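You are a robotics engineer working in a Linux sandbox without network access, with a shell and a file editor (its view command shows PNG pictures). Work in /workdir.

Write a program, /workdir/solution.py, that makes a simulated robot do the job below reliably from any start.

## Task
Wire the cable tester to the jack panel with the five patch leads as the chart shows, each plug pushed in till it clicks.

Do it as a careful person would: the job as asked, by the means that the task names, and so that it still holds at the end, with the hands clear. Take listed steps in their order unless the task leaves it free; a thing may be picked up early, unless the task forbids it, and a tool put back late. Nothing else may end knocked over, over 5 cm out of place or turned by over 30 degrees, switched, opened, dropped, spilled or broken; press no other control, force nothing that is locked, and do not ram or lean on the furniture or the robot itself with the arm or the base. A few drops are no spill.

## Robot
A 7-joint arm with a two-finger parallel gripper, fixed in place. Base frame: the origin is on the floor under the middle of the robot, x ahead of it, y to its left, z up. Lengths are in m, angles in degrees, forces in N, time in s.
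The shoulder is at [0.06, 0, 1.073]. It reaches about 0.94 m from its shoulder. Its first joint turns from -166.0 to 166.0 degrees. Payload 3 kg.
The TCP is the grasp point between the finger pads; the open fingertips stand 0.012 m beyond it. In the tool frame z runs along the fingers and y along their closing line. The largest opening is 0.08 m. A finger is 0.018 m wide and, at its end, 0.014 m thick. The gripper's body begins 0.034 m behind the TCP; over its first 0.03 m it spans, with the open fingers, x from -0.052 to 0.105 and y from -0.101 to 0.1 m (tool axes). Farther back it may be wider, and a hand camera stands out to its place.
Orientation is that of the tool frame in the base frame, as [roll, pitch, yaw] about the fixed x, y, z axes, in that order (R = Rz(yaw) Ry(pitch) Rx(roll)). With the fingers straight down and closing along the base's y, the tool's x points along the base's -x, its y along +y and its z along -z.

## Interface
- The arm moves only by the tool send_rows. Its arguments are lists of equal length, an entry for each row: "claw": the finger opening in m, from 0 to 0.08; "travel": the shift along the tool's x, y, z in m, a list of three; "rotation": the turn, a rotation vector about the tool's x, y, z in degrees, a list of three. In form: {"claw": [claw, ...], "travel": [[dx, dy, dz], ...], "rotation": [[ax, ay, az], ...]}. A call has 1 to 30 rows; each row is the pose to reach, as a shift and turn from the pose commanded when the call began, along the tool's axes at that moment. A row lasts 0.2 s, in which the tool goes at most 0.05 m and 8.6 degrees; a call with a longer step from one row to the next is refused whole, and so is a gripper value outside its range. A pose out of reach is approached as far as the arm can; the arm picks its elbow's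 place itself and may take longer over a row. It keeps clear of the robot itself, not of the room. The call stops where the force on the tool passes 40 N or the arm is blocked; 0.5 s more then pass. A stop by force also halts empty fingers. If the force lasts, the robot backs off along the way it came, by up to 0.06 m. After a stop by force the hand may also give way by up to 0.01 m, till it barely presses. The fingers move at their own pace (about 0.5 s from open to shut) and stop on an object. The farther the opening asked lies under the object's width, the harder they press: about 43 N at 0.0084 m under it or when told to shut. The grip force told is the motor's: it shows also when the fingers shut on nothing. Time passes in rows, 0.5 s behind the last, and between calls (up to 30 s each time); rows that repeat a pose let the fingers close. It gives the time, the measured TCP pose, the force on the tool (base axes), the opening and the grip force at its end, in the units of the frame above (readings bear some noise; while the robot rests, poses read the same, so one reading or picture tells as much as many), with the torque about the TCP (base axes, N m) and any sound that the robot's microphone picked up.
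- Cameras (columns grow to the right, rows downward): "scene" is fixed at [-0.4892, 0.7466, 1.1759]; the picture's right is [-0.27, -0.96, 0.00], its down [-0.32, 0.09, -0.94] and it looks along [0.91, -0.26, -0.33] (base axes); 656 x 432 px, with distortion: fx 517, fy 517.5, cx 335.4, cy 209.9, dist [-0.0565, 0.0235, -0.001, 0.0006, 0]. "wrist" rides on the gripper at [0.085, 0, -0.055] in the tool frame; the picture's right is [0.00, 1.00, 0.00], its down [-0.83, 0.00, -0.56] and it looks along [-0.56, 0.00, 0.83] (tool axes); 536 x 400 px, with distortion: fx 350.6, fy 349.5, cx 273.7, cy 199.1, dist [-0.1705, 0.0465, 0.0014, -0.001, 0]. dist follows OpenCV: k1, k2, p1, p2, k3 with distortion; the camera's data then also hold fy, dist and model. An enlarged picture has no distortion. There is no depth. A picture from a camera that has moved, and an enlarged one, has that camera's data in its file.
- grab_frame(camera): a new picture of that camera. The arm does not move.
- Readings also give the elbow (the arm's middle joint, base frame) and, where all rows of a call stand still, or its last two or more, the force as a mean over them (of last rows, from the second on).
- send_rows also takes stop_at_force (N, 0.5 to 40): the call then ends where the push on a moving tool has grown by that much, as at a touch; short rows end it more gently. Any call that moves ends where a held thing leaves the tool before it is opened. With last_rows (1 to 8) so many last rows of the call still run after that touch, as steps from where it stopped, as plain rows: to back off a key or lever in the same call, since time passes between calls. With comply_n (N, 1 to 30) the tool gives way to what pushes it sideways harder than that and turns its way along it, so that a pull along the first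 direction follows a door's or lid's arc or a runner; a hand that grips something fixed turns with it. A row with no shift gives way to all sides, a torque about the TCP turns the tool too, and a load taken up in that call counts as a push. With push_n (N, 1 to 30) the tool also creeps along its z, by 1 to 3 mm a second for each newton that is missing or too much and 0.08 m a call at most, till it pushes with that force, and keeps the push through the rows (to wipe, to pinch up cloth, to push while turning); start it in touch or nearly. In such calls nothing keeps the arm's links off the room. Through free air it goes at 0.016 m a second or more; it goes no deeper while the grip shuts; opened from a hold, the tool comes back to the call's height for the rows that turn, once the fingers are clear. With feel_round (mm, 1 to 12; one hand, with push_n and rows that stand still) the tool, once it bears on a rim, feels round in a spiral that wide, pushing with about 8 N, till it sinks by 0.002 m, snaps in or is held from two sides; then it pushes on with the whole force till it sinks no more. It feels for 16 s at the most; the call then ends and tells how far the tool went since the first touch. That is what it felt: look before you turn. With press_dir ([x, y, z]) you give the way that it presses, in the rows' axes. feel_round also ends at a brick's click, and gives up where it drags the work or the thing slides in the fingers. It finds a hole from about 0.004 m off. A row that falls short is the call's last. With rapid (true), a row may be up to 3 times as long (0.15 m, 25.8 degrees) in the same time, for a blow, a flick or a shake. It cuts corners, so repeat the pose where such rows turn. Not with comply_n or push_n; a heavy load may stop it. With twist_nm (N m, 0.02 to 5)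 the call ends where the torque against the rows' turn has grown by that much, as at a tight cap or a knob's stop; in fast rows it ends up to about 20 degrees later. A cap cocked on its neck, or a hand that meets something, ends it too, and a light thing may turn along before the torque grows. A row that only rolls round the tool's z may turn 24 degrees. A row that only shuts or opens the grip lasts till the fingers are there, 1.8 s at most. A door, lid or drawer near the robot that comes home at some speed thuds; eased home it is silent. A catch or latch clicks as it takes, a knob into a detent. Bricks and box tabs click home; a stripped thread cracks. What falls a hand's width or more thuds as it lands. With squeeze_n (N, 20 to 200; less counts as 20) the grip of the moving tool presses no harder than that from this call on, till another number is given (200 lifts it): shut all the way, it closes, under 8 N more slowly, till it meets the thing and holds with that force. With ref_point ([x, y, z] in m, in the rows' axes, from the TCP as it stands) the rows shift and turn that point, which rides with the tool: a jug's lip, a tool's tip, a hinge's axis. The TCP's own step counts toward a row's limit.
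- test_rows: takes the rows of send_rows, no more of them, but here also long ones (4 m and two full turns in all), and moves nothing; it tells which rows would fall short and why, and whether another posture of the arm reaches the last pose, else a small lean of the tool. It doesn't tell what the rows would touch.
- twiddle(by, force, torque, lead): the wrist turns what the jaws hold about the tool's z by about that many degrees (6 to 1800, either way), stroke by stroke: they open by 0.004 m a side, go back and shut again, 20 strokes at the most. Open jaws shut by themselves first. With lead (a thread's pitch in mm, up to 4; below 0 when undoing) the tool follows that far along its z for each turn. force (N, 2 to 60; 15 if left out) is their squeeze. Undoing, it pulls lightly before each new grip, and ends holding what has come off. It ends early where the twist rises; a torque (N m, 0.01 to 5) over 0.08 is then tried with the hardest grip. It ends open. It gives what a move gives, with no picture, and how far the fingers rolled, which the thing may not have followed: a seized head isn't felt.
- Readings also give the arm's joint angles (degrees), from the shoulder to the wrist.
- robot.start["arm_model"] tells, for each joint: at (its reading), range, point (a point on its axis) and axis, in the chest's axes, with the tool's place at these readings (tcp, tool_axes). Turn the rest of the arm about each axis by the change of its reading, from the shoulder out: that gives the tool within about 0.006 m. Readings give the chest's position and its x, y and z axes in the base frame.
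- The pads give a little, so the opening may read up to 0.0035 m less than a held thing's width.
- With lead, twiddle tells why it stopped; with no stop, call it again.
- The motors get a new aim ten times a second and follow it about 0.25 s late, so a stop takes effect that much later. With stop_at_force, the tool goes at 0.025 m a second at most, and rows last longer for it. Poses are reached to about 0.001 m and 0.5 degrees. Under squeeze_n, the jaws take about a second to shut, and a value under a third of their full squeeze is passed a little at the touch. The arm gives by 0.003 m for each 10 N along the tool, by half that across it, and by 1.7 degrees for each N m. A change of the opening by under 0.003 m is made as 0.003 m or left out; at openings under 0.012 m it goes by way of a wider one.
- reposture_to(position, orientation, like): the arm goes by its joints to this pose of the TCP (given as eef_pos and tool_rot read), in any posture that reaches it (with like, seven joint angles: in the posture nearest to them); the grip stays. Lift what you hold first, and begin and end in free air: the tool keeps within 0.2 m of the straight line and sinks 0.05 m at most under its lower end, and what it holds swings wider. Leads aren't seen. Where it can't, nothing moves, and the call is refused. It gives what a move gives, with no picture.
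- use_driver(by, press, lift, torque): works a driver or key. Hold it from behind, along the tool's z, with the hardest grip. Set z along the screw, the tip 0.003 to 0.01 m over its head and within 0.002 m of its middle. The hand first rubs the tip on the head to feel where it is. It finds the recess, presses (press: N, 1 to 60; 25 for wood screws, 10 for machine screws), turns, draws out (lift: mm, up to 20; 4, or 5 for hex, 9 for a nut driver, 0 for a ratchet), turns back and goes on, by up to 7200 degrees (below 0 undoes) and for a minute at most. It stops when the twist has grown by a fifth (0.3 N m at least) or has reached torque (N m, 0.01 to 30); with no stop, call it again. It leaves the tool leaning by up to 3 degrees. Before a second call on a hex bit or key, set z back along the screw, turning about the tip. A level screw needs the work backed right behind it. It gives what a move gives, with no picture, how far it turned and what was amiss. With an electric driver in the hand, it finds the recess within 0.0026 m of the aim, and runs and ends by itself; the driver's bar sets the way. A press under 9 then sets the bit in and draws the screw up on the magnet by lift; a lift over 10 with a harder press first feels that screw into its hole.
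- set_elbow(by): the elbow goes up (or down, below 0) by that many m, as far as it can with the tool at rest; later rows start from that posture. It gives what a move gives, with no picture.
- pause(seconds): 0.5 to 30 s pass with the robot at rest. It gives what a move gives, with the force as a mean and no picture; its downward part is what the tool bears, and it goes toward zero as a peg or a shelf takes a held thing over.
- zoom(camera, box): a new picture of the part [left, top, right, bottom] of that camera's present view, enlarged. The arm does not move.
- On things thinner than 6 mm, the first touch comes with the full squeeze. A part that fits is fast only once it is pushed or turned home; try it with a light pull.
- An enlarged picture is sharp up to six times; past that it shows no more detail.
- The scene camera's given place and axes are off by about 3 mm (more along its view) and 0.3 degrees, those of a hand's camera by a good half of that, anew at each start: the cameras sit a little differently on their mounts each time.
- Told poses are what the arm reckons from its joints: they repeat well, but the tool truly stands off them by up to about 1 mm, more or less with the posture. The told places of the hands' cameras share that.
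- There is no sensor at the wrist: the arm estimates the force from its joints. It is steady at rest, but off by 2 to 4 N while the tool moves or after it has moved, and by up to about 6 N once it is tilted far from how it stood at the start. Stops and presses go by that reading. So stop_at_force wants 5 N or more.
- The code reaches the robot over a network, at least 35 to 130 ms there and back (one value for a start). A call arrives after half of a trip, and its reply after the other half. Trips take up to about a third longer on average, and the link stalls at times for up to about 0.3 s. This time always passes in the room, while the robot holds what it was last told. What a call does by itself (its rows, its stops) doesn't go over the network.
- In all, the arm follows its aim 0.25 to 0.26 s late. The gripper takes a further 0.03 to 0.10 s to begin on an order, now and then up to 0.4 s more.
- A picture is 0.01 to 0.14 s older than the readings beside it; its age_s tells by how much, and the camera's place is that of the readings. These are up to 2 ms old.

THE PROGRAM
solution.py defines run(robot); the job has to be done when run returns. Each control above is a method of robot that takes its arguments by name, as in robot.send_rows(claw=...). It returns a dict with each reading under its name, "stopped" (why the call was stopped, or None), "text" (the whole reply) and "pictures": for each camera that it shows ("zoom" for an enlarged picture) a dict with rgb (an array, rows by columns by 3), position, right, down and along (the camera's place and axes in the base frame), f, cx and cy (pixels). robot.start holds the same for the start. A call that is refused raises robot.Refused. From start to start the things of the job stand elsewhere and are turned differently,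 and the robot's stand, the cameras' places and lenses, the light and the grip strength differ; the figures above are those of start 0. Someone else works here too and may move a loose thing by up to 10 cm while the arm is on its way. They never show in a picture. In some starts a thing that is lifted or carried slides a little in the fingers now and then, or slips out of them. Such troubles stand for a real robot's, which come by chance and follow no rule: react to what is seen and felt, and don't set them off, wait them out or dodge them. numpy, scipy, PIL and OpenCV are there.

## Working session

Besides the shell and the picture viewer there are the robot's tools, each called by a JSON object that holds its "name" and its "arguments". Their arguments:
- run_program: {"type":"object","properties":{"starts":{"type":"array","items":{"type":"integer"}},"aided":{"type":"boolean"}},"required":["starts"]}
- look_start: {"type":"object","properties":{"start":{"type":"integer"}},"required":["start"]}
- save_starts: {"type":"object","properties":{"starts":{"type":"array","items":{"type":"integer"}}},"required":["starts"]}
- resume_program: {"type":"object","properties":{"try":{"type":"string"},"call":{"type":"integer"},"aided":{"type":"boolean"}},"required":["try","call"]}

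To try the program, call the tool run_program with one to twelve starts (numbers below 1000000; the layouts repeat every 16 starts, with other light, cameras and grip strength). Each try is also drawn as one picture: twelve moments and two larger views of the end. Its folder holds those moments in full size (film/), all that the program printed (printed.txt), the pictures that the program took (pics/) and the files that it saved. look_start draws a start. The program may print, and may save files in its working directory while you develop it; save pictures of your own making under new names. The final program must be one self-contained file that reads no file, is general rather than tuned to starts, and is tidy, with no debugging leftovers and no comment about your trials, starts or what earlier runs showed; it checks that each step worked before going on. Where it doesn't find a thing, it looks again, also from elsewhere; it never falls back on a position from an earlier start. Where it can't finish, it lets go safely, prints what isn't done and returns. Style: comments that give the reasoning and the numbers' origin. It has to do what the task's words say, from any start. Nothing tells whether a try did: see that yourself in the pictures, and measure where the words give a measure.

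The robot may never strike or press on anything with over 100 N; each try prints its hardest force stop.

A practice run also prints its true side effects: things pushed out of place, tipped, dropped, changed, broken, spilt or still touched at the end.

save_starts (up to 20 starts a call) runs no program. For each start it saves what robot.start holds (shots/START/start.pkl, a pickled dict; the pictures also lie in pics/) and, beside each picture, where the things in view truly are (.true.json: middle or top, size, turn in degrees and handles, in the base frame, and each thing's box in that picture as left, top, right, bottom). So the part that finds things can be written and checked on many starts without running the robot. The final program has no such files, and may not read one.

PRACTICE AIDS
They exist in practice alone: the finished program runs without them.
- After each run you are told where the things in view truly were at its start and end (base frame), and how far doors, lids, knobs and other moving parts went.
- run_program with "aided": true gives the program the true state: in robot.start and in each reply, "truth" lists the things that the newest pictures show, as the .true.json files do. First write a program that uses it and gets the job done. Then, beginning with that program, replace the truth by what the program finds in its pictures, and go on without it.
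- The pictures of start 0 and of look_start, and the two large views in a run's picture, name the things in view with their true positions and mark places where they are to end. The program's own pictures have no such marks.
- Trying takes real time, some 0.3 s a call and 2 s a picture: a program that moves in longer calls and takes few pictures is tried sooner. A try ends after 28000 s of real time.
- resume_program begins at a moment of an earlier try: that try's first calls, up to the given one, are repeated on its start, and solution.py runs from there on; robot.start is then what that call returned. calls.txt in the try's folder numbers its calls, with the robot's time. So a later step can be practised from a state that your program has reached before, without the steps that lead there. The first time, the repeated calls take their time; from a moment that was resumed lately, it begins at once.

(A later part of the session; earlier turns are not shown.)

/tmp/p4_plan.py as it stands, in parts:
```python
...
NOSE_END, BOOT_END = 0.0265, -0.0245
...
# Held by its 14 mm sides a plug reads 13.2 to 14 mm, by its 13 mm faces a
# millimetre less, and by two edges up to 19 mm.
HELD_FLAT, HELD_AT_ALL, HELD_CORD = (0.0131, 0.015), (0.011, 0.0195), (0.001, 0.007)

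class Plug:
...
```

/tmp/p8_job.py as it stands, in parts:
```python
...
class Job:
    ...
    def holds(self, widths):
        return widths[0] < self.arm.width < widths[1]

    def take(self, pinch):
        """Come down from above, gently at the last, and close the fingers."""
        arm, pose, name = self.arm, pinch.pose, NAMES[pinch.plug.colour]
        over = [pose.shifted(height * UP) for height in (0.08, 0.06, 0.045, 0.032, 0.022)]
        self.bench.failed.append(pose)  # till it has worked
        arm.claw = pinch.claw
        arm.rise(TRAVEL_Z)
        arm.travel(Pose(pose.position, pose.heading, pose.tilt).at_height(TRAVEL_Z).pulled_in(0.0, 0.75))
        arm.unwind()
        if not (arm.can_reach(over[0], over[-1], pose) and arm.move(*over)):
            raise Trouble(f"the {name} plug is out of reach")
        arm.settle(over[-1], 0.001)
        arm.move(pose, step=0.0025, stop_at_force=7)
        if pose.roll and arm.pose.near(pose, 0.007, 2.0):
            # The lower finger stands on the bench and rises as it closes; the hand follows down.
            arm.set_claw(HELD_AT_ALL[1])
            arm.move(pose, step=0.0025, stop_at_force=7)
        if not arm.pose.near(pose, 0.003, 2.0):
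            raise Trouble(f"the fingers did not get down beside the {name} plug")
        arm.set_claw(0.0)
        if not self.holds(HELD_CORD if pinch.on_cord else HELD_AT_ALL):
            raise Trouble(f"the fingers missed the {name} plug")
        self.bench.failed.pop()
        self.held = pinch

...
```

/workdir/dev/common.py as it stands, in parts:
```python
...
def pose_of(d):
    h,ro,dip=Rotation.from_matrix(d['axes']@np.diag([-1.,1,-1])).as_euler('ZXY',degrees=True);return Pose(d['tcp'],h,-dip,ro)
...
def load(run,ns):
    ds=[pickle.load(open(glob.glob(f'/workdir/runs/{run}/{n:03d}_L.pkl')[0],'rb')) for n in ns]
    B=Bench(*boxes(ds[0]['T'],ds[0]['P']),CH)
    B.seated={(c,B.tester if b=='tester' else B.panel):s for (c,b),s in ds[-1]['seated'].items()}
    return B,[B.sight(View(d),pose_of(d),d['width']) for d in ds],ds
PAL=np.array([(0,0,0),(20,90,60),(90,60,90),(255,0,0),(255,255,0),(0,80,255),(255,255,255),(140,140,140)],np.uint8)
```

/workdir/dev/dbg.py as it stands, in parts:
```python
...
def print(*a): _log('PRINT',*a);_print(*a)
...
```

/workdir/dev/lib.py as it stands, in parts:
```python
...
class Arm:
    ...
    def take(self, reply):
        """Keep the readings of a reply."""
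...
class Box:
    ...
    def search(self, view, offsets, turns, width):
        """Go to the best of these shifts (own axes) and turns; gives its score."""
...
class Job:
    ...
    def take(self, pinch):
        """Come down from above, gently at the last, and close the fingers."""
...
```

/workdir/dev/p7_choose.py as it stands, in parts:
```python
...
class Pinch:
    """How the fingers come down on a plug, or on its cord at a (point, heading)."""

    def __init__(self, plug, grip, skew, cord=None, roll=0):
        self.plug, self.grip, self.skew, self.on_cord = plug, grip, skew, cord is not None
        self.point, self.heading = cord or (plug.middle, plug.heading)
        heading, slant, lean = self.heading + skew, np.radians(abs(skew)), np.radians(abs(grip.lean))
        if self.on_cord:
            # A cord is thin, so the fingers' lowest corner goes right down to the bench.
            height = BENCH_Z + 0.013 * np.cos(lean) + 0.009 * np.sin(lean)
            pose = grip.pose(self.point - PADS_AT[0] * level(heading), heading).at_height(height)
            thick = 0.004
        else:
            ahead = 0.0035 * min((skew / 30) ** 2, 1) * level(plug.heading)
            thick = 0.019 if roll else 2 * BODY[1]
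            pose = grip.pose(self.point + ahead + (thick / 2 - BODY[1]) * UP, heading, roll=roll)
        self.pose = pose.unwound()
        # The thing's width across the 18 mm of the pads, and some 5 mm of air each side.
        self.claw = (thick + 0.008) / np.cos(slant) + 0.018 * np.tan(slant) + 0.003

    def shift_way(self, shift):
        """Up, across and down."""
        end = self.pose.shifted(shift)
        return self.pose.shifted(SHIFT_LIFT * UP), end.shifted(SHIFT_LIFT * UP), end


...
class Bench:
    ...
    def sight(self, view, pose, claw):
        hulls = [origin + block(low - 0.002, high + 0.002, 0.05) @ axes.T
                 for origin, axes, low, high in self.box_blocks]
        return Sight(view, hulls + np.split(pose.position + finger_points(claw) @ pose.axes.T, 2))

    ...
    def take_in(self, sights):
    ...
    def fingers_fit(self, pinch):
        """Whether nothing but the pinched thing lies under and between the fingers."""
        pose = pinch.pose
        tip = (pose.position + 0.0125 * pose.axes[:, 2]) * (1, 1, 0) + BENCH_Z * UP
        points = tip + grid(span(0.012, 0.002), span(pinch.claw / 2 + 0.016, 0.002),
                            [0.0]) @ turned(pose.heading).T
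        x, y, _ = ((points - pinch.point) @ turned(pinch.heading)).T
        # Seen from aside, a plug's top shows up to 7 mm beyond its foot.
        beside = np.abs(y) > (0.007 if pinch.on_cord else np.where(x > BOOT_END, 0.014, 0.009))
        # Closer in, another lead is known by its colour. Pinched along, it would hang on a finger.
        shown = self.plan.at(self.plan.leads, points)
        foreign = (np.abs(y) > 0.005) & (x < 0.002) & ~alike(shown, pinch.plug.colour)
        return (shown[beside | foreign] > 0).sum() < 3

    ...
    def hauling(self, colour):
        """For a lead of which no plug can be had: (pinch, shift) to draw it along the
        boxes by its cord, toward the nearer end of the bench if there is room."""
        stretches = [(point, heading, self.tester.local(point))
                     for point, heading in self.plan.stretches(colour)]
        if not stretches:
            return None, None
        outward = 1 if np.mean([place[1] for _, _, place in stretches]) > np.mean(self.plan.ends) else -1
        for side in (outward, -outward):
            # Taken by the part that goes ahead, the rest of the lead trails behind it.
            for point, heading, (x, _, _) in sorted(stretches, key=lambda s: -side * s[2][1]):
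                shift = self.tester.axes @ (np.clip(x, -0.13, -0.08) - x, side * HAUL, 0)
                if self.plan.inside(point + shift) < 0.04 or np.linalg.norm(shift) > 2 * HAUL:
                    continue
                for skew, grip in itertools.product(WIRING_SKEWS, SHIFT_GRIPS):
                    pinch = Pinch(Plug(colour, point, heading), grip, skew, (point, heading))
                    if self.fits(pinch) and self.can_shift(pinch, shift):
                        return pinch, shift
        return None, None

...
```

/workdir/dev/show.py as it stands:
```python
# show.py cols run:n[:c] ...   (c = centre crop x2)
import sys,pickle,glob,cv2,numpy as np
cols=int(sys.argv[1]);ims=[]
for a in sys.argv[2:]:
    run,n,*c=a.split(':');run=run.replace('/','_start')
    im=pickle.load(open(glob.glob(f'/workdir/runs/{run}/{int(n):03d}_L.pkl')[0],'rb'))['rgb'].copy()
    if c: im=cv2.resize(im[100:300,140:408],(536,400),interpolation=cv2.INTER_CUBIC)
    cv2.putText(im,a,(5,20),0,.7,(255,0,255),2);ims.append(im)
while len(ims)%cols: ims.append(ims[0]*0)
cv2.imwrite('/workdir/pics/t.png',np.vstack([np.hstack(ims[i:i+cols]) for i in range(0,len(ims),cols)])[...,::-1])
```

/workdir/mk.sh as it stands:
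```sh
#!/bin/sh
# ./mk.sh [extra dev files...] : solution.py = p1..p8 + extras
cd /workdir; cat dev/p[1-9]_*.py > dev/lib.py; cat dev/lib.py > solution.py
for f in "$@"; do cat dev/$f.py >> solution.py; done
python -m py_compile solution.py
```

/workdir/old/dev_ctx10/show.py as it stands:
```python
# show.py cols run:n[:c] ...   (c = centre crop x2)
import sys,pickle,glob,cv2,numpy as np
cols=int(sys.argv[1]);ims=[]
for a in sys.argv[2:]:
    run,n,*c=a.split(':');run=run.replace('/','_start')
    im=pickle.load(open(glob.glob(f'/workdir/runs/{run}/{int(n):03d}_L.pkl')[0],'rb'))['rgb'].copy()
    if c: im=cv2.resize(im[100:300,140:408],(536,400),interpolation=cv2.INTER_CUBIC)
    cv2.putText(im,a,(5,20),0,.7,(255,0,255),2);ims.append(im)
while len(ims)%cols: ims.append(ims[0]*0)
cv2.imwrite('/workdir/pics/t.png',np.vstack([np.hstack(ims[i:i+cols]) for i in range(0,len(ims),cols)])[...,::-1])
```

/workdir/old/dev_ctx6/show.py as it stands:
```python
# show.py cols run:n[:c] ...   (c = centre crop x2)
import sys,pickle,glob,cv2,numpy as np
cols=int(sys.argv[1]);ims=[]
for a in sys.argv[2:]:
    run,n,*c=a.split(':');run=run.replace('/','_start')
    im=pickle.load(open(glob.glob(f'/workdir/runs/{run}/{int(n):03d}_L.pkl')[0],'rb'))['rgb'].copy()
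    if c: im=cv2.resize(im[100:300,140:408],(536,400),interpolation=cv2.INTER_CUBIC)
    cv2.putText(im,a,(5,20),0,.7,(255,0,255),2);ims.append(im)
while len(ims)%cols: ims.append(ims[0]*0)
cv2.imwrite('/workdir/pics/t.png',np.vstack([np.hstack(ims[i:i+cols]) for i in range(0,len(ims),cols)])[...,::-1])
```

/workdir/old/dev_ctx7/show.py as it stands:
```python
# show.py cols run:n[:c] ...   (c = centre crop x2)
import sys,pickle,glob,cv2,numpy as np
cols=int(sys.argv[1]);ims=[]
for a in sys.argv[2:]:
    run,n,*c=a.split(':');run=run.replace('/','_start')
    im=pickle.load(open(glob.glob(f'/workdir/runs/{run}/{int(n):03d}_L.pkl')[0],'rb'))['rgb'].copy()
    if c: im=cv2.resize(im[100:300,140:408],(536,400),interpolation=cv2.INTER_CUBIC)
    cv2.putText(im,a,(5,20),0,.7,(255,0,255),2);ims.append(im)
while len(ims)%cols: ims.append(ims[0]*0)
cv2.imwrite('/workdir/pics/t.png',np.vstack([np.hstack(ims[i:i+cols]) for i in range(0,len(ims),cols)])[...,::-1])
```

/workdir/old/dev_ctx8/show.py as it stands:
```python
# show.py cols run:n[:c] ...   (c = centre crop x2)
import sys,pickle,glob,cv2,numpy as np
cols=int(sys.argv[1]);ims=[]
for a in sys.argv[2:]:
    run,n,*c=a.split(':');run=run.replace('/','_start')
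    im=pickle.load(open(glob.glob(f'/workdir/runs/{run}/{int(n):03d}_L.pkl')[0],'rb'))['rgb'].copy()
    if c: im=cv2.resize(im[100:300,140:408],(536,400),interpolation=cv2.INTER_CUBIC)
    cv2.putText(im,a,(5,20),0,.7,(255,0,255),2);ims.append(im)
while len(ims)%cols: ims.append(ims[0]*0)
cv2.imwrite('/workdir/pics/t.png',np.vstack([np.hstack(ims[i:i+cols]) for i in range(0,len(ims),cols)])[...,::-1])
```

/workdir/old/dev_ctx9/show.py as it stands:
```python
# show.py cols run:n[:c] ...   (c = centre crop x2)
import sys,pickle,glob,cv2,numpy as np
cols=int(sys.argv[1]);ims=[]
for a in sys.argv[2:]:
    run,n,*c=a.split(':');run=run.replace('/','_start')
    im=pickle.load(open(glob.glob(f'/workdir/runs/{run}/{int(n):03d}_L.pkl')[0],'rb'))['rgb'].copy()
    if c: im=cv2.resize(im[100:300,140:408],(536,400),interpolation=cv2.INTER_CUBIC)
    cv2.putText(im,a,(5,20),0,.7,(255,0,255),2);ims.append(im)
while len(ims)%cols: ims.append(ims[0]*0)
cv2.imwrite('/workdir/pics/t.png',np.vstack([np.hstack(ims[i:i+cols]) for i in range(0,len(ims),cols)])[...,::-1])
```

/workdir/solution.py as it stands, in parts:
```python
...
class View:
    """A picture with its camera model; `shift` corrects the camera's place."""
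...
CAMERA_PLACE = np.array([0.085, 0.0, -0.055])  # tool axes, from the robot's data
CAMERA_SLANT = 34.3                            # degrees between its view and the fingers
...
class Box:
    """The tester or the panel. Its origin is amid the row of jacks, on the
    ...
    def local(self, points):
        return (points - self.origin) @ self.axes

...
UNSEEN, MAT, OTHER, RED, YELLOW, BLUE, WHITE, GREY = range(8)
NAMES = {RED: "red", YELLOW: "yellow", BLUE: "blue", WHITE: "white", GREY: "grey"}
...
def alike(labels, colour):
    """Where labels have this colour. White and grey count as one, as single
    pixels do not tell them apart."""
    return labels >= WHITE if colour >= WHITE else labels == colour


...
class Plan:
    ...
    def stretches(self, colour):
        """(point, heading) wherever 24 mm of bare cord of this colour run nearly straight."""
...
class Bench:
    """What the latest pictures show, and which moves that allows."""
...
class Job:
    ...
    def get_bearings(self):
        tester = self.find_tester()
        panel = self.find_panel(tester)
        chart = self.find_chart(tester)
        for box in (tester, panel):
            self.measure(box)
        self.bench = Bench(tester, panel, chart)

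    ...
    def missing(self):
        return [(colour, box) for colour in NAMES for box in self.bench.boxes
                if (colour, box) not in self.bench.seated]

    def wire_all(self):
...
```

View /workdir/pics/t.png

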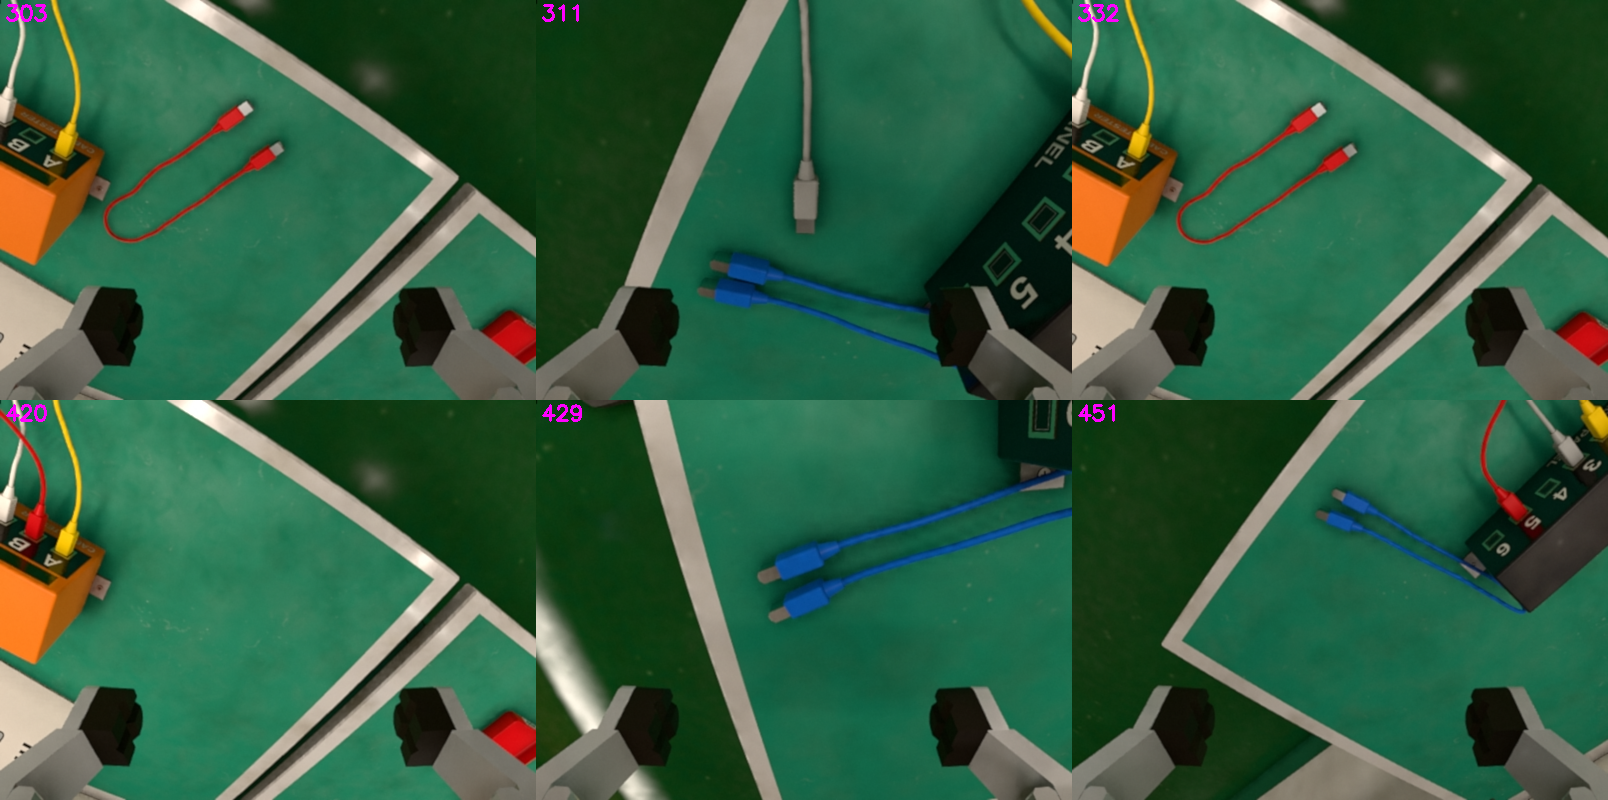

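```bash
cd /workdir; cat dev/b_all.py; python - <<'E'
p='dev/p7_choose.py';s=open(p).read()
def rep(a,b):
    global s
    assert s.count(a)==1,a
    s=s.replace(a,b)
rep('''    """How the fingers come down on a plug, or on its cord at a (point, heading)."""

    def __init__(self, plug, grip, skew, cord=None, roll=0):
        self.plug, self.grip, self.skew, self.on_cord = plug, grip, skew, cord is not None
''','''    """How the fingers come down on a plug, or on its cord at a (point, heading).
    With `gather`, they also take in what lies of the same lead so far to each side."""

    def __init__(self, plug, grip, skew, cord=None, roll=0, gather=0.0):
        self.plug, self.grip, self.skew, self.on_cord = plug, grip, skew, cord is not None
        self.gather = gather
''')
rep("            thick = 0.004\n","            thick = 0.004 + 2 * gather\n")
rep('''        beside = np.abs(y) > (0.007 if pinch.on_cord else np.where(x > BOOT_END, 0.014, 0.009))
''','''        own = 0.007 + pinch.gather if pinch.on_cord else np.where(x > BOOT_END, 0.014, 0.009)
''')
rep('''        foreign = (np.abs(y) > 0.005) & (x < 0.002) & ~alike(shown, pinch.plug.colour)
        return (shown[beside | foreign] > 0).sum() < 3''','''        foreign = (np.abs(y) > 0.005) & ((x < 0.002) | (pinch.gather > 0)) & ~alike(shown, pinch.plug.colour)
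        return (shown[(np.abs(y) > own) | foreign] > 0).sum() < 3''')
rep('''        for side in (outward, -outward):
''','''        # Where a lead's two legs lie too close for a finger, the fingers take both.
        for gather, side in itertools.product((0.0, 0.025), (outward, -outward)):
''')
rep("pinch = Pinch(Plug(colour, point, heading), grip, skew, (point, heading))","pinch = Pinch(Plug(colour, point, heading), grip, skew, (point, heading), gather=gather)")
open(p,'w').write(s)
p='dev/p4_plan.py';s=open(p).read()
rep('''# millimetre less, and by two edges up to 19 mm.
HELD_FLAT, HELD_AT_ALL, HELD_CORD = (0.0131, 0.015), (0.011, 0.0195), (0.001, 0.007)''','''# millimetre less, and by two edges up to 19 mm. A cord is 4 mm thick, and two may be held.
HELD_FLAT, HELD_AT_ALL, HELD_CORD = (0.0131, 0.015), (0.011, 0.0195), (0.001, 0.009)''')
open(p,'w').write(s)
E
./mk.sh; awk 'length>110' solution.py
cat > /tmp/t3.py <<'E'
exec(open('/workdir/dev/common.py').read())
import json
def pic(run,n):
    d=json.load(open(f'/workdir/runs/{run}/pics/{n:03d}_wrist.json'));d['rgb']=cv2.imread(f'/workdir/runs/{run}/pics/{n:03d}_wrist.png')[...,::-1]
    cam=np.array([d['right'],d['down'],d['along']]).T
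    s=np.radians(CAMERA_SLANT);loc=np.array([[0,1,0],[-np.cos(s),0,-np.sin(s)],[-np.sin(s),0,np.cos(s)]]).T
    d['axes']=Rotation.from_matrix(cam@loc.T).as_matrix();d['tcp']=np.array(d['position'])-d['axes']@CAMERA_PLACE;return d
B,_,_=load('077_start556',(11,))
B.seated={(c,b):1 for c in (RED,YELLOW,WHITE,GREY) for b in B.boxes}
for ns in ((420,422,425),(420,422,425,429),(442,444,447),(451,453,457)):
    S=[B.sight(View(d),pose_of(d),0.08) for d in (pic('079_start612',n) for n in ns)]
    B.take_in(S);t=time.process_time();p,sh=B.hauling(BLUE)
    print(ns,[(NAMES[q.colour],np.round(B.tester.local(q.middle)*1000)) for q in B.plugs],len(list(B.plan.stretches(BLUE))),p and (np.round(B.tester.local(p.point)*1000),p.gather,p.claw,p.skew,p.grip.facing,p.grip.lean,np.round(sh@B.tester.axes*1000)),round(time.process_time()-t,1),B.plan.front,B.plan.ends)
cv2.imwrite('/workdir/pics/t.png',cv2.resize(PAL[B.plan.labels][::-1,::-1],None,fx=2,fy=2,interpolation=0)[...,::-1])
E
python /tmp/t3.py
```

```text
def run(robot):
    j=mkjob(robot);j.wire_all();_print('missing',[(NAMES[c],b.name) for c,b in j.missing()])
(420, 422, 425) [('blue', array([-123., -404.,  -37.])), ('blue', array([-122., -430.,  -37.]))] 87 (array([ -90., -420.,  -41.]), 0.025, np.float64(0.065), 0, 0, 0, array([   0., -100.,    0.])) 1.5 -0.17999999999999988 (np.float64(-0.6879999999999998), np.float64(0.44400000000000117))
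(420, 422, 425, 429) [('blue', array([-123., -428.,  -37.])), ('blue', array([-123., -403.,  -37.]))] 87 (array([ -95., -421.,  -41.]), 0.025, np.float64(0.065), 0, 0, 25, array([   0., -100.,    0.])) 1.4 -0.17999999999999988 (np.float64(-0.6879999999999998), np.float64(0.44400000000000117))
(442, 444, 447) [('blue', array([-122., -404.,  -37.])), ('blue', array([-122., -429.,  -37.]))] 88 (array([ -94., -421.,  -41.]), 0.025, np.float64(0.065), 0, 0, 0, array([   0., -100.,    0.])) 1.3 -0.17999999999999988 (np.float64(-0.6879999999999998), np.float64(0.44200000000000117))
(451, 453, 457) [('blue', array([-122., -403.,  -37.])), ('blue', array([-123., -429.,  -37.]))] 91 (array([ -93., -421.,  -41.]), 0.025, np.float64(0.065), 0, 0, 0, array([   0., -100.,    0.])) 1.3 -0.17999999999999988 (np.float64(-0.6879999999999998), np.float64(0.44200000000000117))
```

```bash
cd /workdir; grep -l "def mkjob" dev/*.py; cat dev/e_res.py; python - <<'E'
p='dev/p4_plan.py';s=open(p).read()
def rep(a,b):
    global s
    assert s.count(a)==1,a
    s=s.replace(a,b)
rep(''' A cord is 4 mm thick, and two may be held.''','')
rep("(0.001, 0.009)","(0.001, 0.007)")
open(p,'w').write(s)
p='dev/p8_job.py';s=open(p).read()
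rep('''        if not self.holds(HELD_CORD if pinch.on_cord else HELD_AT_ALL):
''','''        least, most = HELD_CORD if pinch.on_cord else HELD_AT_ALL
        if not self.holds((least, most + pinch.gather)):
''')
open(p,'w').write(s)
E
diff old/dev_077/p4_plan.py dev/p4_plan.py; diff old/dev_077/p7_choose.py dev/p7_choose.py
```

```text
dev/e21.py
dev/e_res.py
dev/mkres.py

def mkjob(robot):
    j=Job(robot);T=Box('tester',5,.101,.1,.062);T.origin,T.heading=np.array([0.41608974601879506, 0.332593328524601, 0.7835965420694668]),45.244069714006514;P=Box('panel',6,.113,.05,.049);P.origin,P.heading=np.array([0.588254698069798, 0.15977273811693216, 0.783509772147115]),45.0821321304608
    j.bench=Bench(T,P,{WHITE:(2,0),YELLOW:(0,1),RED:(1,4),BLUE:(3,5),GREY:(4,2)})
    j.bench.seated={(c,T if b=='tester' else P):s for (c,b),s in {(4, 'panel'): 1.0}.items()}
    return j
def run(robot):
    j=mkjob(robot);arm,B=j.arm,j.bench;T=B.tester
    B.take_in(j.overview((-0.05, 0.3), (-0.05, -0.11)))
    box,=B.ends_in(YELLOW);y0=B.jack_y(YELLOW,box);p=B.loose(YELLOW)[0]
    def see(near,h):
        s=j.sight_from(camera_pose(near,bearing_of(near),0.3,-5));B.plan=Plan(T,B.sights+[s])
        ts=[t for t in DBG['truth'] if t['name']=='yellow patch plug' and np.linalg.norm(t['centre']-B.seat(YELLOW,box))>0.01]
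        t=ts[0];cc=np.array(t['centre']);cc[2]=BENCH_Z+BODY[2]
        q=s.plug_near(YELLOW,cc)
        if q is None or np.linalg.norm(q.middle-cc)>0.01: q=Plug(YELLOW,cc,T.heading+h)
        return q,t
    for x,dy,h in PLACES:
      try:
        pins=[q for q in (Pinch(p,g,s) for s in (0,20,-20) for g in (Grip(0,0),Grip(180,0),WIRING_GRIP,Grip(180,-25))) if B.hand_fits(q.pose,q.claw)]
        def endof(pin):
            e=pin.grip.pose(B.on_mat(np.array([x,y0+dy])),T.heading+h);e.heading=pin.pose.heading+(T.heading+h-(T.heading+wrap(p.heading+pin.skew-T.heading-40)+40));return e
        pin=next((q for q in pins if B.hand_fits(endof(q),q.claw)),None)
        if pin is None: _log('=> no pinch for',x,dy,h);continue
        j.take(pin);end=endof(pin)
        j.carry(arm.pose.at_height(BENCH_Z+HIGH),end.at_height(BENCH_Z+HIGH));j.set_down(end)
      except Trouble as e: _log('TR',e);j.let_go(.03)
      p,t=see(B.on_mat(np.array([x,y0+dy])),h)
      _log('=> put',x,dy,h,'lies',_mm(B,t['centre']),round(wrap(p.heading-T.heading)),'tilt',t['tilt'],t['foot_top_z'])
HIGH=0.15
PLACES=[(-.14,.26,140),(-.1,.26,140),(-.07,.27,140),(-.07,.27,180),(-.11,.27,180),(-.07,.2,170),(-.07,.14,170),(-.09,.1,180),(-.05,.3,110)]
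32c32,33
<     """How the fingers come down on a plug, or on its cord at a (point, heading)."""
---
>     """How the fingers come down on a plug, or on its cord at a (point, heading).
>     With `gather`, they also take in what lies of the same lead so far to each side."""
34c35
<     def __init__(self, plug, grip, skew, cord=None, roll=0):
---
>     def __init__(self, plug, grip, skew, cord=None, roll=0, gather=0.0):
35a37
>         self.gather = gather
42c44
<             thick = 0.004
---
>             thick = 0.004 + 2 * gather
202c204
<         beside = np.abs(y) > (0.007 if pinch.on_cord else np.where(x > BOOT_END, 0.014, 0.009))
---
>         own = 0.007 + pinch.gather if pinch.on_cord else np.where(x > BOOT_END, 0.014, 0.009)
205,206c207,208
<         foreign = (np.abs(y) > 0.005) & (x < 0.002) & ~alike(shown, pinch.plug.colour)
<         return (shown[beside | foreign] > 0).sum() < 3
---
>         foreign = (np.abs(y) > 0.005) & ((x < 0.002) | (pinch.gather > 0)) & ~alike(shown, pinch.plug.colour)
>         return (shown[(np.abs(y) > own) | foreign] > 0).sum() < 3
283c285,286
<         for side in (outward, -outward):
---
>         # Where a lead's two legs lie too close for a finger, the fingers take both.
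>         for gather, side in itertools.product((0.0, 0.025), (outward, -outward)):
290c293
<                     pinch = Pinch(Plug(colour, point, heading), grip, skew, (point, heading))
---
>                     pinch = Pinch(Plug(colour, point, heading), grip, skew, (point, heading), gather=gather)
```

```bash
cd /workdir; cat > dev/e_g.py <<'E'

def run(robot):
    j=Job(robot);j.get_bearings();B=j.bench
    B.seated={(c,b):1 for c in (RED,YELLOW,WHITE,GREY) for b in B.boxes}
    j.wire_all();_print('missing',[(NAMES[c],b.name) for c,b in j.missing()])
E
./mk.sh dbg e_g
```

```text
(no output)
```

{"name": "resume_program", "arguments": {"try": "079_start612", "call": 372}}

```text
start 612: the program crashed; ended at 958 s after 0 calls; force stops 0; side effects: none; picture: runs/080_start612/film.png
truly, at the start (base frame, m): red patch lead middle [0.297, 0.478, 0.743]; red patch plug middle [0.188, 0.401, 0.746], turned 114.0 degrees; red patch plug middle [0.166, 0.452, 0.746], turned 114.0 degrees; yellow patch lead middle [0.31, 0.413, 0.745]; yellow patch plug middle [0.292, 0.279, 0.747], turned 155.0 degrees; yellow patch plug middle [0.241, 0.303, 0.746], turned 155.0 degrees; white patch lead middle [0.342, 0.307, 0.743]; white patch plug middle [0.436, 0.212, 0.746], turned -147.0 degrees; white patch plug middle [0.389, 0.182, 0.746], turned -147.0 degrees; blue patch lead middle [0.758, 0.095, 0.744]; blue patch plug middle [0.712, -0.028, 0.746], turned 145.0 degrees; blue patch plug middle [0.663, 0.0, 0.746], turned 147.0 degrees; grey patch lead middle [0.801, 0.003, 0.744]; grey patch plug middle [0.813, -0.132, 0.746], turned 174.0 degrees; grey patch plug middle [0.758, -0.12, 0.746], turned 173.0 degrees
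truly, at the end (base frame, m): red patch lead middle [0.44, 0.172, 0.776]; red patch plug middle [0.618, 0.114, 0.785], turned -45.0 degrees; red patch plug middle [0.382, 0.35, 0.785], turned -44.0 degrees; yellow patch lead middle [0.374, 0.203, 0.764]; yellow patch plug middle [0.356, 0.375, 0.785], turned -44.0 degrees; yellow patch plug middle [0.541, 0.191, 0.785], turned -46.0 degrees; white patch lead middle [0.382, 0.196, 0.758]; white patch plug middle [0.516, 0.216, 0.785], turned -45.0 degrees; white patch plug middle [0.407, 0.324, 0.785], turned -44.0 degrees; blue patch lead middle [0.687, 0.064, 0.762]; blue patch plug middle [0.632, -0.056, 0.748], turned 65.0 degrees; blue patch plug middle [0.613, -0.038, 0.747], turned 163.0 degrees; grey patch lead middle [0.428, 0.131, 0.759]; grey patch plug middle [0.458, 0.274, 0.785], turned -45.0 degrees; grey patch plug middle [0.567, 0.165, 0.785], turned -45.0 degrees
Traceback (most recent call last):
  File "solution.py", line 2036, in run
    j=Job(robot);j.get_bearings();B=j.bench
                 ~~~~~~~~~~~~~~^^
  File "solution.py", line 1476, in get_bearings
    tester = self.find_tester()
  File "solution.py", line 1434, in find_tester
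    for view in self.tester_views():
                ~~~~~~~~~~~~~~~~~^^
  File "solution.py", line 1428, in tester_views
    for place in glimpses():
                 ~~~~~~~~^^
  File "solution.py", line 1423, in glimpses
    yield tester_glimpse(View(self.robot.start["pictures"]["scene"]))
                              ~~~~~~~~~~~~~~~~~~~~~~~~~~~~^^^^^^^^^
KeyError: 'scene'
```

```bash
cd /workdir; cat > dev/e_g.py <<'E'

def run(robot):
    j=Job(robot)
    T=Box('tester',5,.101,.1,.062);T.origin,T.heading=np.array([0.41609,0.33259,0.7836]),45.24
    P=Box('panel',6,.113,.05,.049);P.origin,P.heading=np.array([0.58825,0.15977,0.7835]),45.08
    B=j.bench=Bench(T,P,{WHITE:(2,0),YELLOW:(0,1),RED:(1,4),BLUE:(3,5),GREY:(4,2)})
    B.seated={(c,b):1 for c in (RED,YELLOW,WHITE,GREY) for b in B.boxes}
    j.wire_all();_print('missing',[(NAMES[c],b.name) for c,b in j.missing()])
E
./mk.sh dbg e_g; grep -n "gather" solution.py
```

```text
1018:    With `gather`, they also take in what lies of the same lead so far to each side."""
1020:    def __init__(self, plug, grip, skew, cord=None, roll=0, gather=0.0):
1022:        self.gather = gather
1029:            thick = 0.004 + 2 * gather
1189:        own = 0.007 + pinch.gather if pinch.on_cord else np.where(x > BOOT_END, 0.014, 0.009)
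1192:        foreign = (np.abs(y) > 0.005) & ((x < 0.002) | (pinch.gather > 0)) & ~alike(shown, pinch.plug.colour)
1271:        for gather, side in itertools.product((0.0, 0.025), (outward, -outward)):
1278:                    pinch = Pinch(Plug(colour, point, heading), grip, skew, (point, heading), gather=gather)
1570:        if not self.holds((least, most + pinch.gather)):
```

{"name": "resume_program", "arguments": {"try": "079_start612", "call": 372}}

```text
start 612: the program ran to its end; ended at 1222 s after 103 calls; force stops 0; side effects: lt blue lead a on the floor; lt blue lead b on the floor; picture: runs/081_start612/film.png
truly, at the start (base frame, m): red patch lead middle [0.297, 0.478, 0.743]; red patch plug middle [0.188, 0.401, 0.746], turned 114.0 degrees; red patch plug middle [0.166, 0.452, 0.746], turned 114.0 degrees; yellow patch lead middle [0.31, 0.413, 0.745]; yellow patch plug middle [0.292, 0.279, 0.747], turned 155.0 degrees; yellow patch plug middle [0.241, 0.303, 0.746], turned 155.0 degrees; white patch lead middle [0.342, 0.307, 0.743]; white patch plug middle [0.436, 0.212, 0.746], turned -147.0 degrees; white patch plug middle [0.389, 0.182, 0.746], turned -147.0 degrees; blue patch lead middle [0.758, 0.095, 0.744]; blue patch plug middle [0.712, -0.028, 0.746], turned 145.0 degrees; blue patch plug middle [0.663, 0.0, 0.746], turned 147.0 degrees; grey patch lead middle [0.801, 0.003, 0.744]; grey patch plug middle [0.813, -0.132, 0.746], turned 174.0 degrees; grey patch plug middle [0.758, -0.12, 0.746], turned 173.0 degrees
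truly, at the end (base frame, m): red patch lead middle [0.44, 0.172, 0.776]; red patch plug middle [0.618, 0.114, 0.785], turned -45.0 degrees; red patch plug middle [0.382, 0.35, 0.785], turned -44.0 degrees; yellow patch lead middle [0.374, 0.203, 0.764]; yellow patch plug middle [0.356, 0.375, 0.785], turned -44.0 degrees; yellow patch plug middle [0.541, 0.191, 0.785], turned -46.0 degrees; white patch lead middle [0.382, 0.196, 0.758]; white patch plug middle [0.516, 0.216, 0.785], turned -45.0 degrees; white patch plug middle [0.407, 0.324, 0.785], turned -44.0 degrees; grey patch lead middle [0.428, 0.131, 0.759]; grey patch plug middle [0.458, 0.274, 0.785], turned -45.0 degrees; grey patch plug middle [0.567, 0.165, 0.785], turned -45.0 degrees
Trying again, as no lead is in sight that could be taken.
Trying again, as no lead is in sight that could be taken.
Giving up, as no lead is in sight that could be taken.
missing [('blue', 'tester'), ('blue', 'panel')]
```

```bash
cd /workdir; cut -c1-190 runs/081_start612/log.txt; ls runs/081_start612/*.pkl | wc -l
```

```text
[966s #4 c8] survey 3 seated rT rP yT yP wT wP gT gP  | b[-124,-401]h-167 b[-124,-427]h-161
[966s #4 c8]  HAUL blue
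[981s #5 c11]  take blue 0 0 skew 0 cord twist 70
[990s #5 c17]   w 0.0055 F 43.0 dz 0.2 [-7,38,4,117,-6,25,-66]
[998s #5 c19]  set down [-96, -517, -31]
[1013s #8 c30] survey 3 seated rT rP yT yP wT wP gT gP  | b[-133,-524]h-157 b[-122,-545]h-131
[1031s #9 c35]  close blue sc 0.93 moved [-0.1 -1.5]
[1031s #9 c35]  take blue 0 0 skew 60  twist -20
[1043s #9 c43]   w 0.0136 F 42.5 dz -0.2 [-9,47,-3,97,4,35,18]
[1044s #9 c44]  set down [-107, -563, -26]
[1048s #9 c48] HEARD ['heard: thud, thud']
[1093s #16 c65] survey 7 seated rT rP yT yP wT wP gT gP  | 
[1093s #16 c65] PRINT Trying again, as no lead is in sight that could be taken.
[1157s #23 c84] survey 7 seated rT rP yT yP wT wP gT gP  | 
[1157s #23 c84] PRINT Trying again, as no lead is in sight that could be taken.
[1222s #30 c103] survey 7 seated rT rP yT yP wT wP gT gP  | 
[1222s #30 c103] PRINT Giving up, as no lead is in sight that could be taken.
30
```

View /workdir/runs/081_start612/film.png

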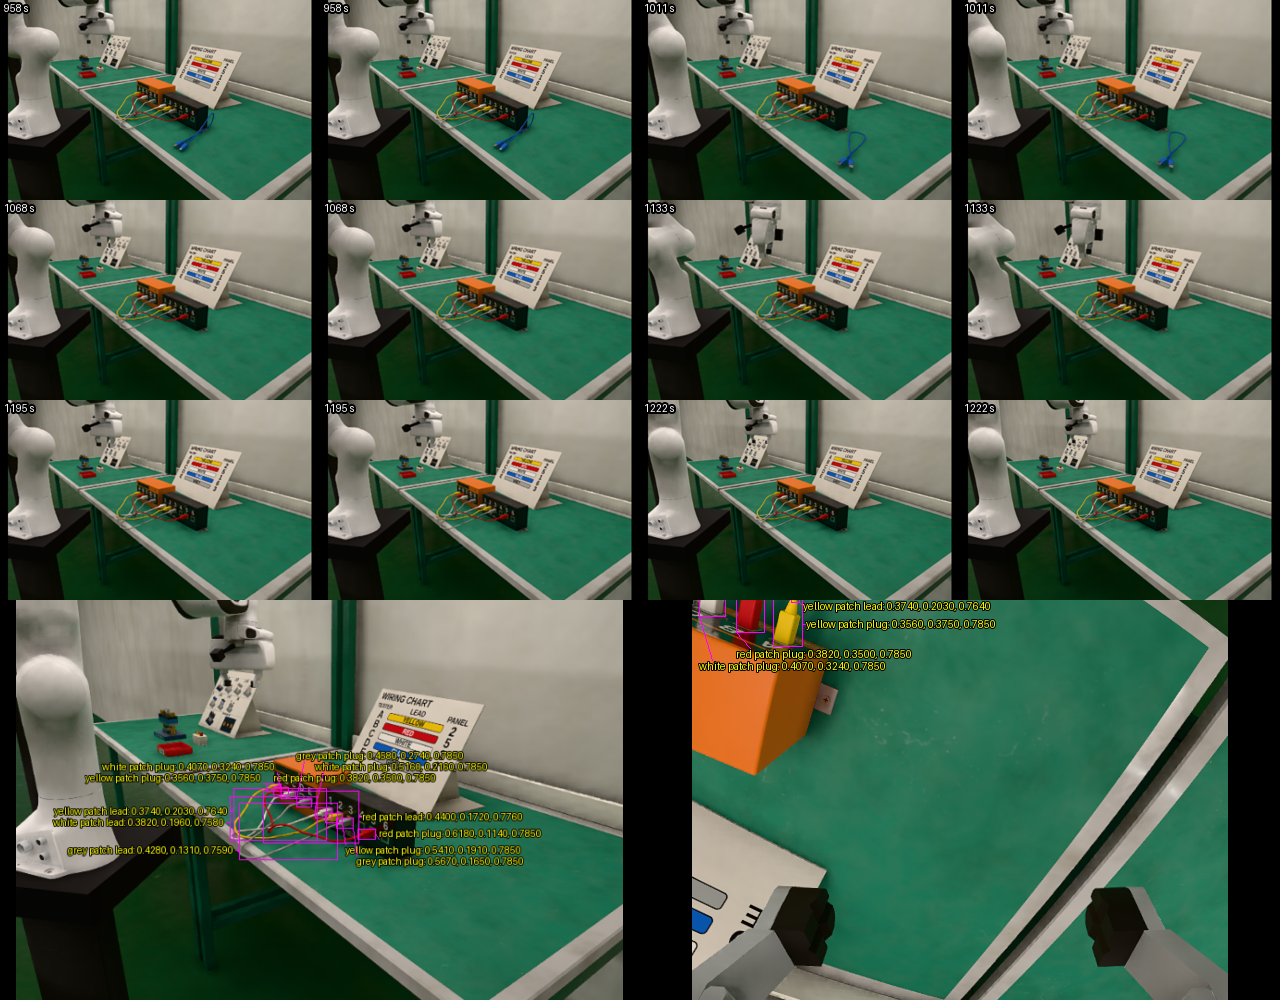

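```bash
cd /workdir; python dev/show.py 3 081/612:5 081/612:8 081/612:9; sed -n '33,50p' runs/081_start612/joints.txt | cut -c1-150; ls runs/081_start612/film
```

```text
44 send_rows [-9, 44, -3, 91, 4, 45, 18] [0.7407, -0.1406, 0.818] [-1.3, -0.4, -0.7]
45 send_rows [-9, 49, -3, 90, 4, 41, 18] [0.7415, -0.139, 0.7785] [0.5, -0.2, 0.6]
46 send_rows [-9, 51, -3, 89, 4, 40, 19] [0.741, -0.1389, 0.7595] [-0.8, -0.1, 0.9]
47 send_rows [-9, 51, -3, 89, 4, 40, 19] [0.7409, -0.1389, 0.7594] [-0.9, 0.0, 0.9]
48 send_rows [-8, 34, -4, 91, 3, 55, 19] [0.7403, -0.1396, 0.9297] [-0.4, 0.4, -0.2]
49 send_rows [-5, 5, 1, 116, 0, 64, 0] [0.6109, -0.0445, 1.0438] [-0.1, -0.7, -0.3]
51 send_rows [13, -36, 15, 155, 9, 66, -8] [0.3483, 0.1581, 1.0449] [-0.1, -0.5, 0.5]
53 send_rows [40, -28, 36, 145, 17, 64, -14] [0.141, 0.3846, 1.0444] [0.3, 0.0, 0.7]
54 reposture_to [76, -22, 2, 145, 0, 62, 0] [0.1411, 0.3844, 1.0442] [-1.5, -0.5, 1.2]
56 send_rows [63, -35, -6, 155, -3, 65, 2] [0.2359, 0.2788, 1.0434] [0.0, -0.6, 0.5]
58 send_rows [33, -32, -27, 150, -15, 65, 13] [0.4203, 0.0275, 1.0456] [-0.7, 0.0, -0.1]
59 reposture_to [4, -29, 0, 150, 0, 63, 0] [0.4201, 0.0275, 1.0449] [-0.5, -0.9, -0.1]
61 send_rows [2, 32, -2, 75, 1, 78, -1] [0.7585, 0.0084, 1.0439] [-0.3, 0.0, 1.1]
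63 send_rows [40, 1, 31, 121, -1, 63, 1] [0.234, 0.4977, 1.0413] [-0.4, -0.1, -0.4]
64 reposture_to [40, 1, 31, 121, -1, 63, 1] [0.2348, 0.4975, 1.041] [-0.1, -0.3, 0.1]
66 send_rows [40, 1, 31, 121, -1, 63, 1] [0.2337, 0.4975, 1.0412] [0.0, -0.9, 0.8]
67 send_rows [40, 0, 31, 118, 0, 67, 0] [0.2345, 0.4998, 1.0708] [-0.2, -0.4, 1.2]
68 send_rows [46, -26, 30, 145, 14, 63, -11] [0.1416, 0.3851, 1.0435] [-0.7, -0.5, 0.9]
00_958s.png
01_958s.png
02_1011s.png
03_1011s.png
04_1068s.png
05_1068s.png
06_1133s.png
07_1133s.png
08_1195s.png
09_1195s.png
10_1222s.png
11_1222s.png
```

View /workdir/pics/t.png

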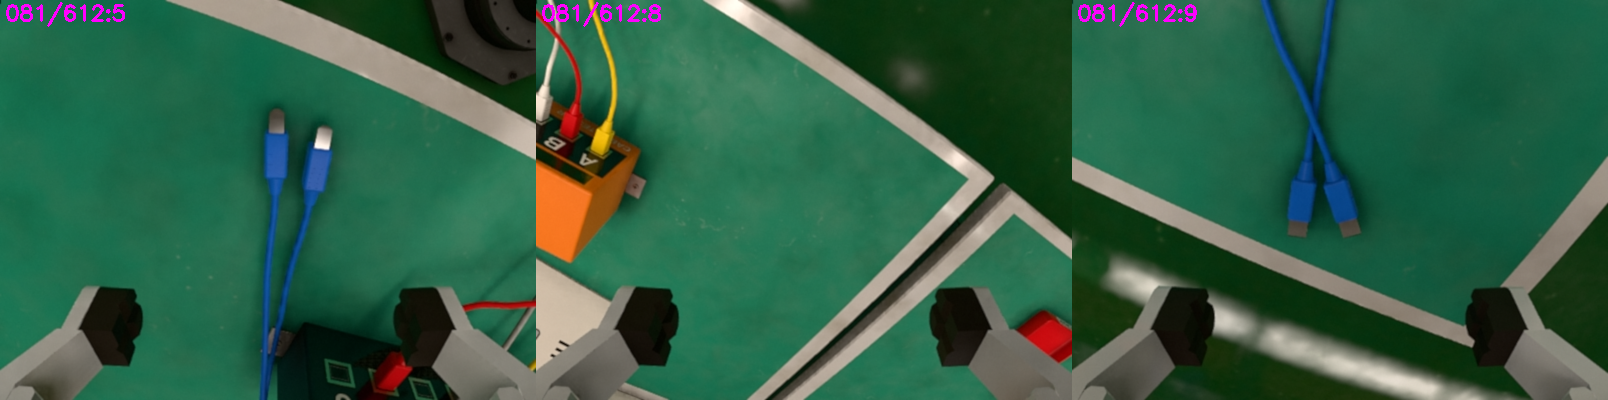

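```bash
cd /workdir; python - <<'E'
import glob,re,collections
C=collections.Counter()
for d in sorted(glob.glob('runs/0[57][0-9]_start*')):
    r=int(d[5:8])
    if r not in (51,56,59,71,72,73,74,75,77): continue
    try: L=open(d+'/log.txt').read().split('\n')
    except: continue
    n=int(d.split('start')[1])%16
    sv=None;take=None;haul=False
    for i,l in enumerate(L):
        if 'survey' in l: sv=l;take=None;haul=False
        elif 'HAUL' in l: haul=True
        elif ' take ' in l: take=l.split(' take ')[1].split()
        elif ' lay ' in l or 'PRINT' in l or 'push' in l: take=None
        elif 'set down' in l and take and not haul:
            c=take[0][0];anch=bool(re.search(r'\b'+c+'[TP] ',sv.split('|')[0]))
            nxt=next((x for x in L[i:] if 'survey' in x),'')
            if not anch:
                C[(n,take[0],take[4],'cord' in take)]+=1
                if abs(float(take[4]))>=30 and 'cord' not in take and n!=12: print(d[5:],take[:5],re.findall(c+r'\[[^ ]*',sv.split('|')[1]),l.split('set down')[1],'->',re.findall(c+r'\[[^ ]*',nxt.split('|')[-1]))
print(sorted(C.items()))
E
```

```text
051_start80 ['white', '0', '25', 'skew', '45'] ['w[-76,-88]h-77', 'w[-141,-106]h-88']  [-103, -67, -27] -> ['w[-96,-72]h-39', 'w[-144,-103]h-49']
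051_start84 ['white', '180', '-25', 'skew', '-45'] ['w[-126,-86]h-103', 'w[-72,-98]h-101']  [-112, -143, -26] -> ['w[-116,-149]h-137', 'w[-165,-139]h-128']
051_start84 ['blue', '0', '0', 'skew', '60'] ['b[-135,-403]h176', 'b[-136,-432]h-174']  [-147, -450, -25] -> ['b[-179,-374]h178', 'b[-156,-464]h-148']
051_start86 ['white', '180', '-25', 'skew', '-45'] ['w[-77,-132]h-99', 'w[-22,-140]h-99']  [-107, -155, -27] -> ['w[-20,-171]h-101', 'w[-116,-161]h-114']
051_start86 ['red', '0', '0', 'skew', '-30'] ['r[-73,179]h-137', 'r[-120,329]h-171']  [-92, 179, -26] -> ['r[-94,177]h-163', 'r[-120,324]h174']
056_start110 ['white', '180', '-25', 'skew', '-45'] ['w[-34,-292]h-92', 'w[-90,-287]h-92']  [-130, -293, -27] -> ['w[-32,-316]h-103', 'w[-133,-295]h-118']
056_start94 ['white', '180', '-25', 'skew', '-45'] ['w[-89,-287]h-92', 'w[-33,-289]h-92']  [-128, -293, -26] -> ['w[-124,-284]h-116', 'w[-33,-302]h-103']
059_start116 ['white', '180', '-25', 'skew', '-45'] ['w[-71,-99]h-99', 'w[-126,-88]h-103']  [-121, -142, -27] -> ['w[-117,-139]h-131', 'w[-150,-119]h-114']
059_start118 ['white', '180', '-25', 'skew', '-45'] ['w[-78,-131]h-99', 'w[-23,-139]h-99']  [-108, -155, -26] -> ['w[-113,-157]h-113', 'w[-22,-169]h-101']
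072_start126 ['white', '180', '0', 'skew', '-60'] ['w[-37,-290]h-92', 'w[-92,-288]h-90']  [-129, -290, -26] -> ['w[-35,-321]h-101', 'w[-135,-295]h-122']
072_start127 ['white', '180', '0', 'skew', '-30'] ['w[-42,-229]h-120', 'w[-90,-200]h-120']  [-119, -203, -26] -> ['w[-42,-233]h-126', 'w[-120,-205]h-131']
072_start132 ['white', '180', '-25', 'skew', '-45'] ['w[-72,-99]h-99', 'w[-126,-87]h-103']  [-112, -140, -27] -> ['w[-108,-136]h-128', 'w[-147,-118]h-111']
072_start134 ['white', '180', '0', 'skew', '-60'] ['w[-78,-131]h-99', 'w[-23,-140]h-99']  [-105, -153, -27] -> ['w[-114,-161]h-118', 'w[-22,-181]h-99']
072_start135 ['blue', '0', '0', 'skew', '60'] ['b[-101,-392]h176', 'b[-104,-425]h-172']  [-107, -441, -26] -> ['b[-144,-338]h171', 'b[-121,-455]h-146']
[((0, 'red', '0', False), 5), ((0, 'white', '45', False), 1), ((1, 'yellow', '0', False), 5), ((2, 'blue', '0', False), 3), ((2, 'yellow', '0', False), 3), ((3, 'blue', '0', False), 3), ((3, 'yellow', '0', False), 3), ((4, 'blue', '60', False), 1), ((4, 'red', '0', True), 1), ((4, 'white', '-15', False), 1), ((4, 'white', '-45', False), 3), ((4, 'white', '0', False), 2), ((5, 'blue', '0', False), 3), ((5, 'yellow', '0', False), 3), ((6, 'red', '-30', False), 1), ((6, 'red', '0', True), 1), ((6, 'white', '-45', False), 2), ((6, 'white', '-60', False), 1), ((6, 'yellow', '0', False), 2), ((7, 'blue', '60', False), 1), ((8, 'grey', '0', False), 3), ((9, 'blue', '0', False), 4), ((9, 'yellow', '-15', False), 2), ((9, 'yellow', '0', False), 2), ((10, 'blue', '0', False), 3), ((10, 'yellow', '0', False), 3), ((11, 'blue', '0', False), 4), ((11, 'red', '0', True), 1), ((11, 'yellow', '0', False), 5), ((12, 'blue', '0', False), 3), ((12, 'red', '0', False), 1), ((12, 'red', '0', True), 5), ((12, 'red', '15', True), 2), ((12,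 'red', '30', True), 1), ((12, 'white', '-15', False), 3), ((12, 'white', '-15', True), 2), ((12, 'white', '-30', False), 1), ((12, 'white', '-45', False), 1), ((12, 'white', '0', False), 1), ((12, 'white', '0', True), 1), ((12, 'white', '60', True), 2), ((12, 'yellow', '0', False), 30), ((12, 'yellow', '0', True), 9), ((12, 'yellow', '15', False), 10), ((12, 'yellow', '30', True), 1), ((13, 'grey', '0', False), 3), ((13, 'yellow', '0', True), 3), ((14, 'blue', '0', False), 3), ((14, 'white', '-45', False), 2), ((14, 'white', '-60', False), 1), ((15, 'blue', '0', False), 3), ((15, 'grey', '30', True), 1), ((15, 'white', '-15', False), 2), ((15, 'white', '-30', False), 1), ((15, 'white', '0', False), 2), ((15, 'yellow', '-15', False), 1), ((15, 'yellow', '0', False), 3)]
```

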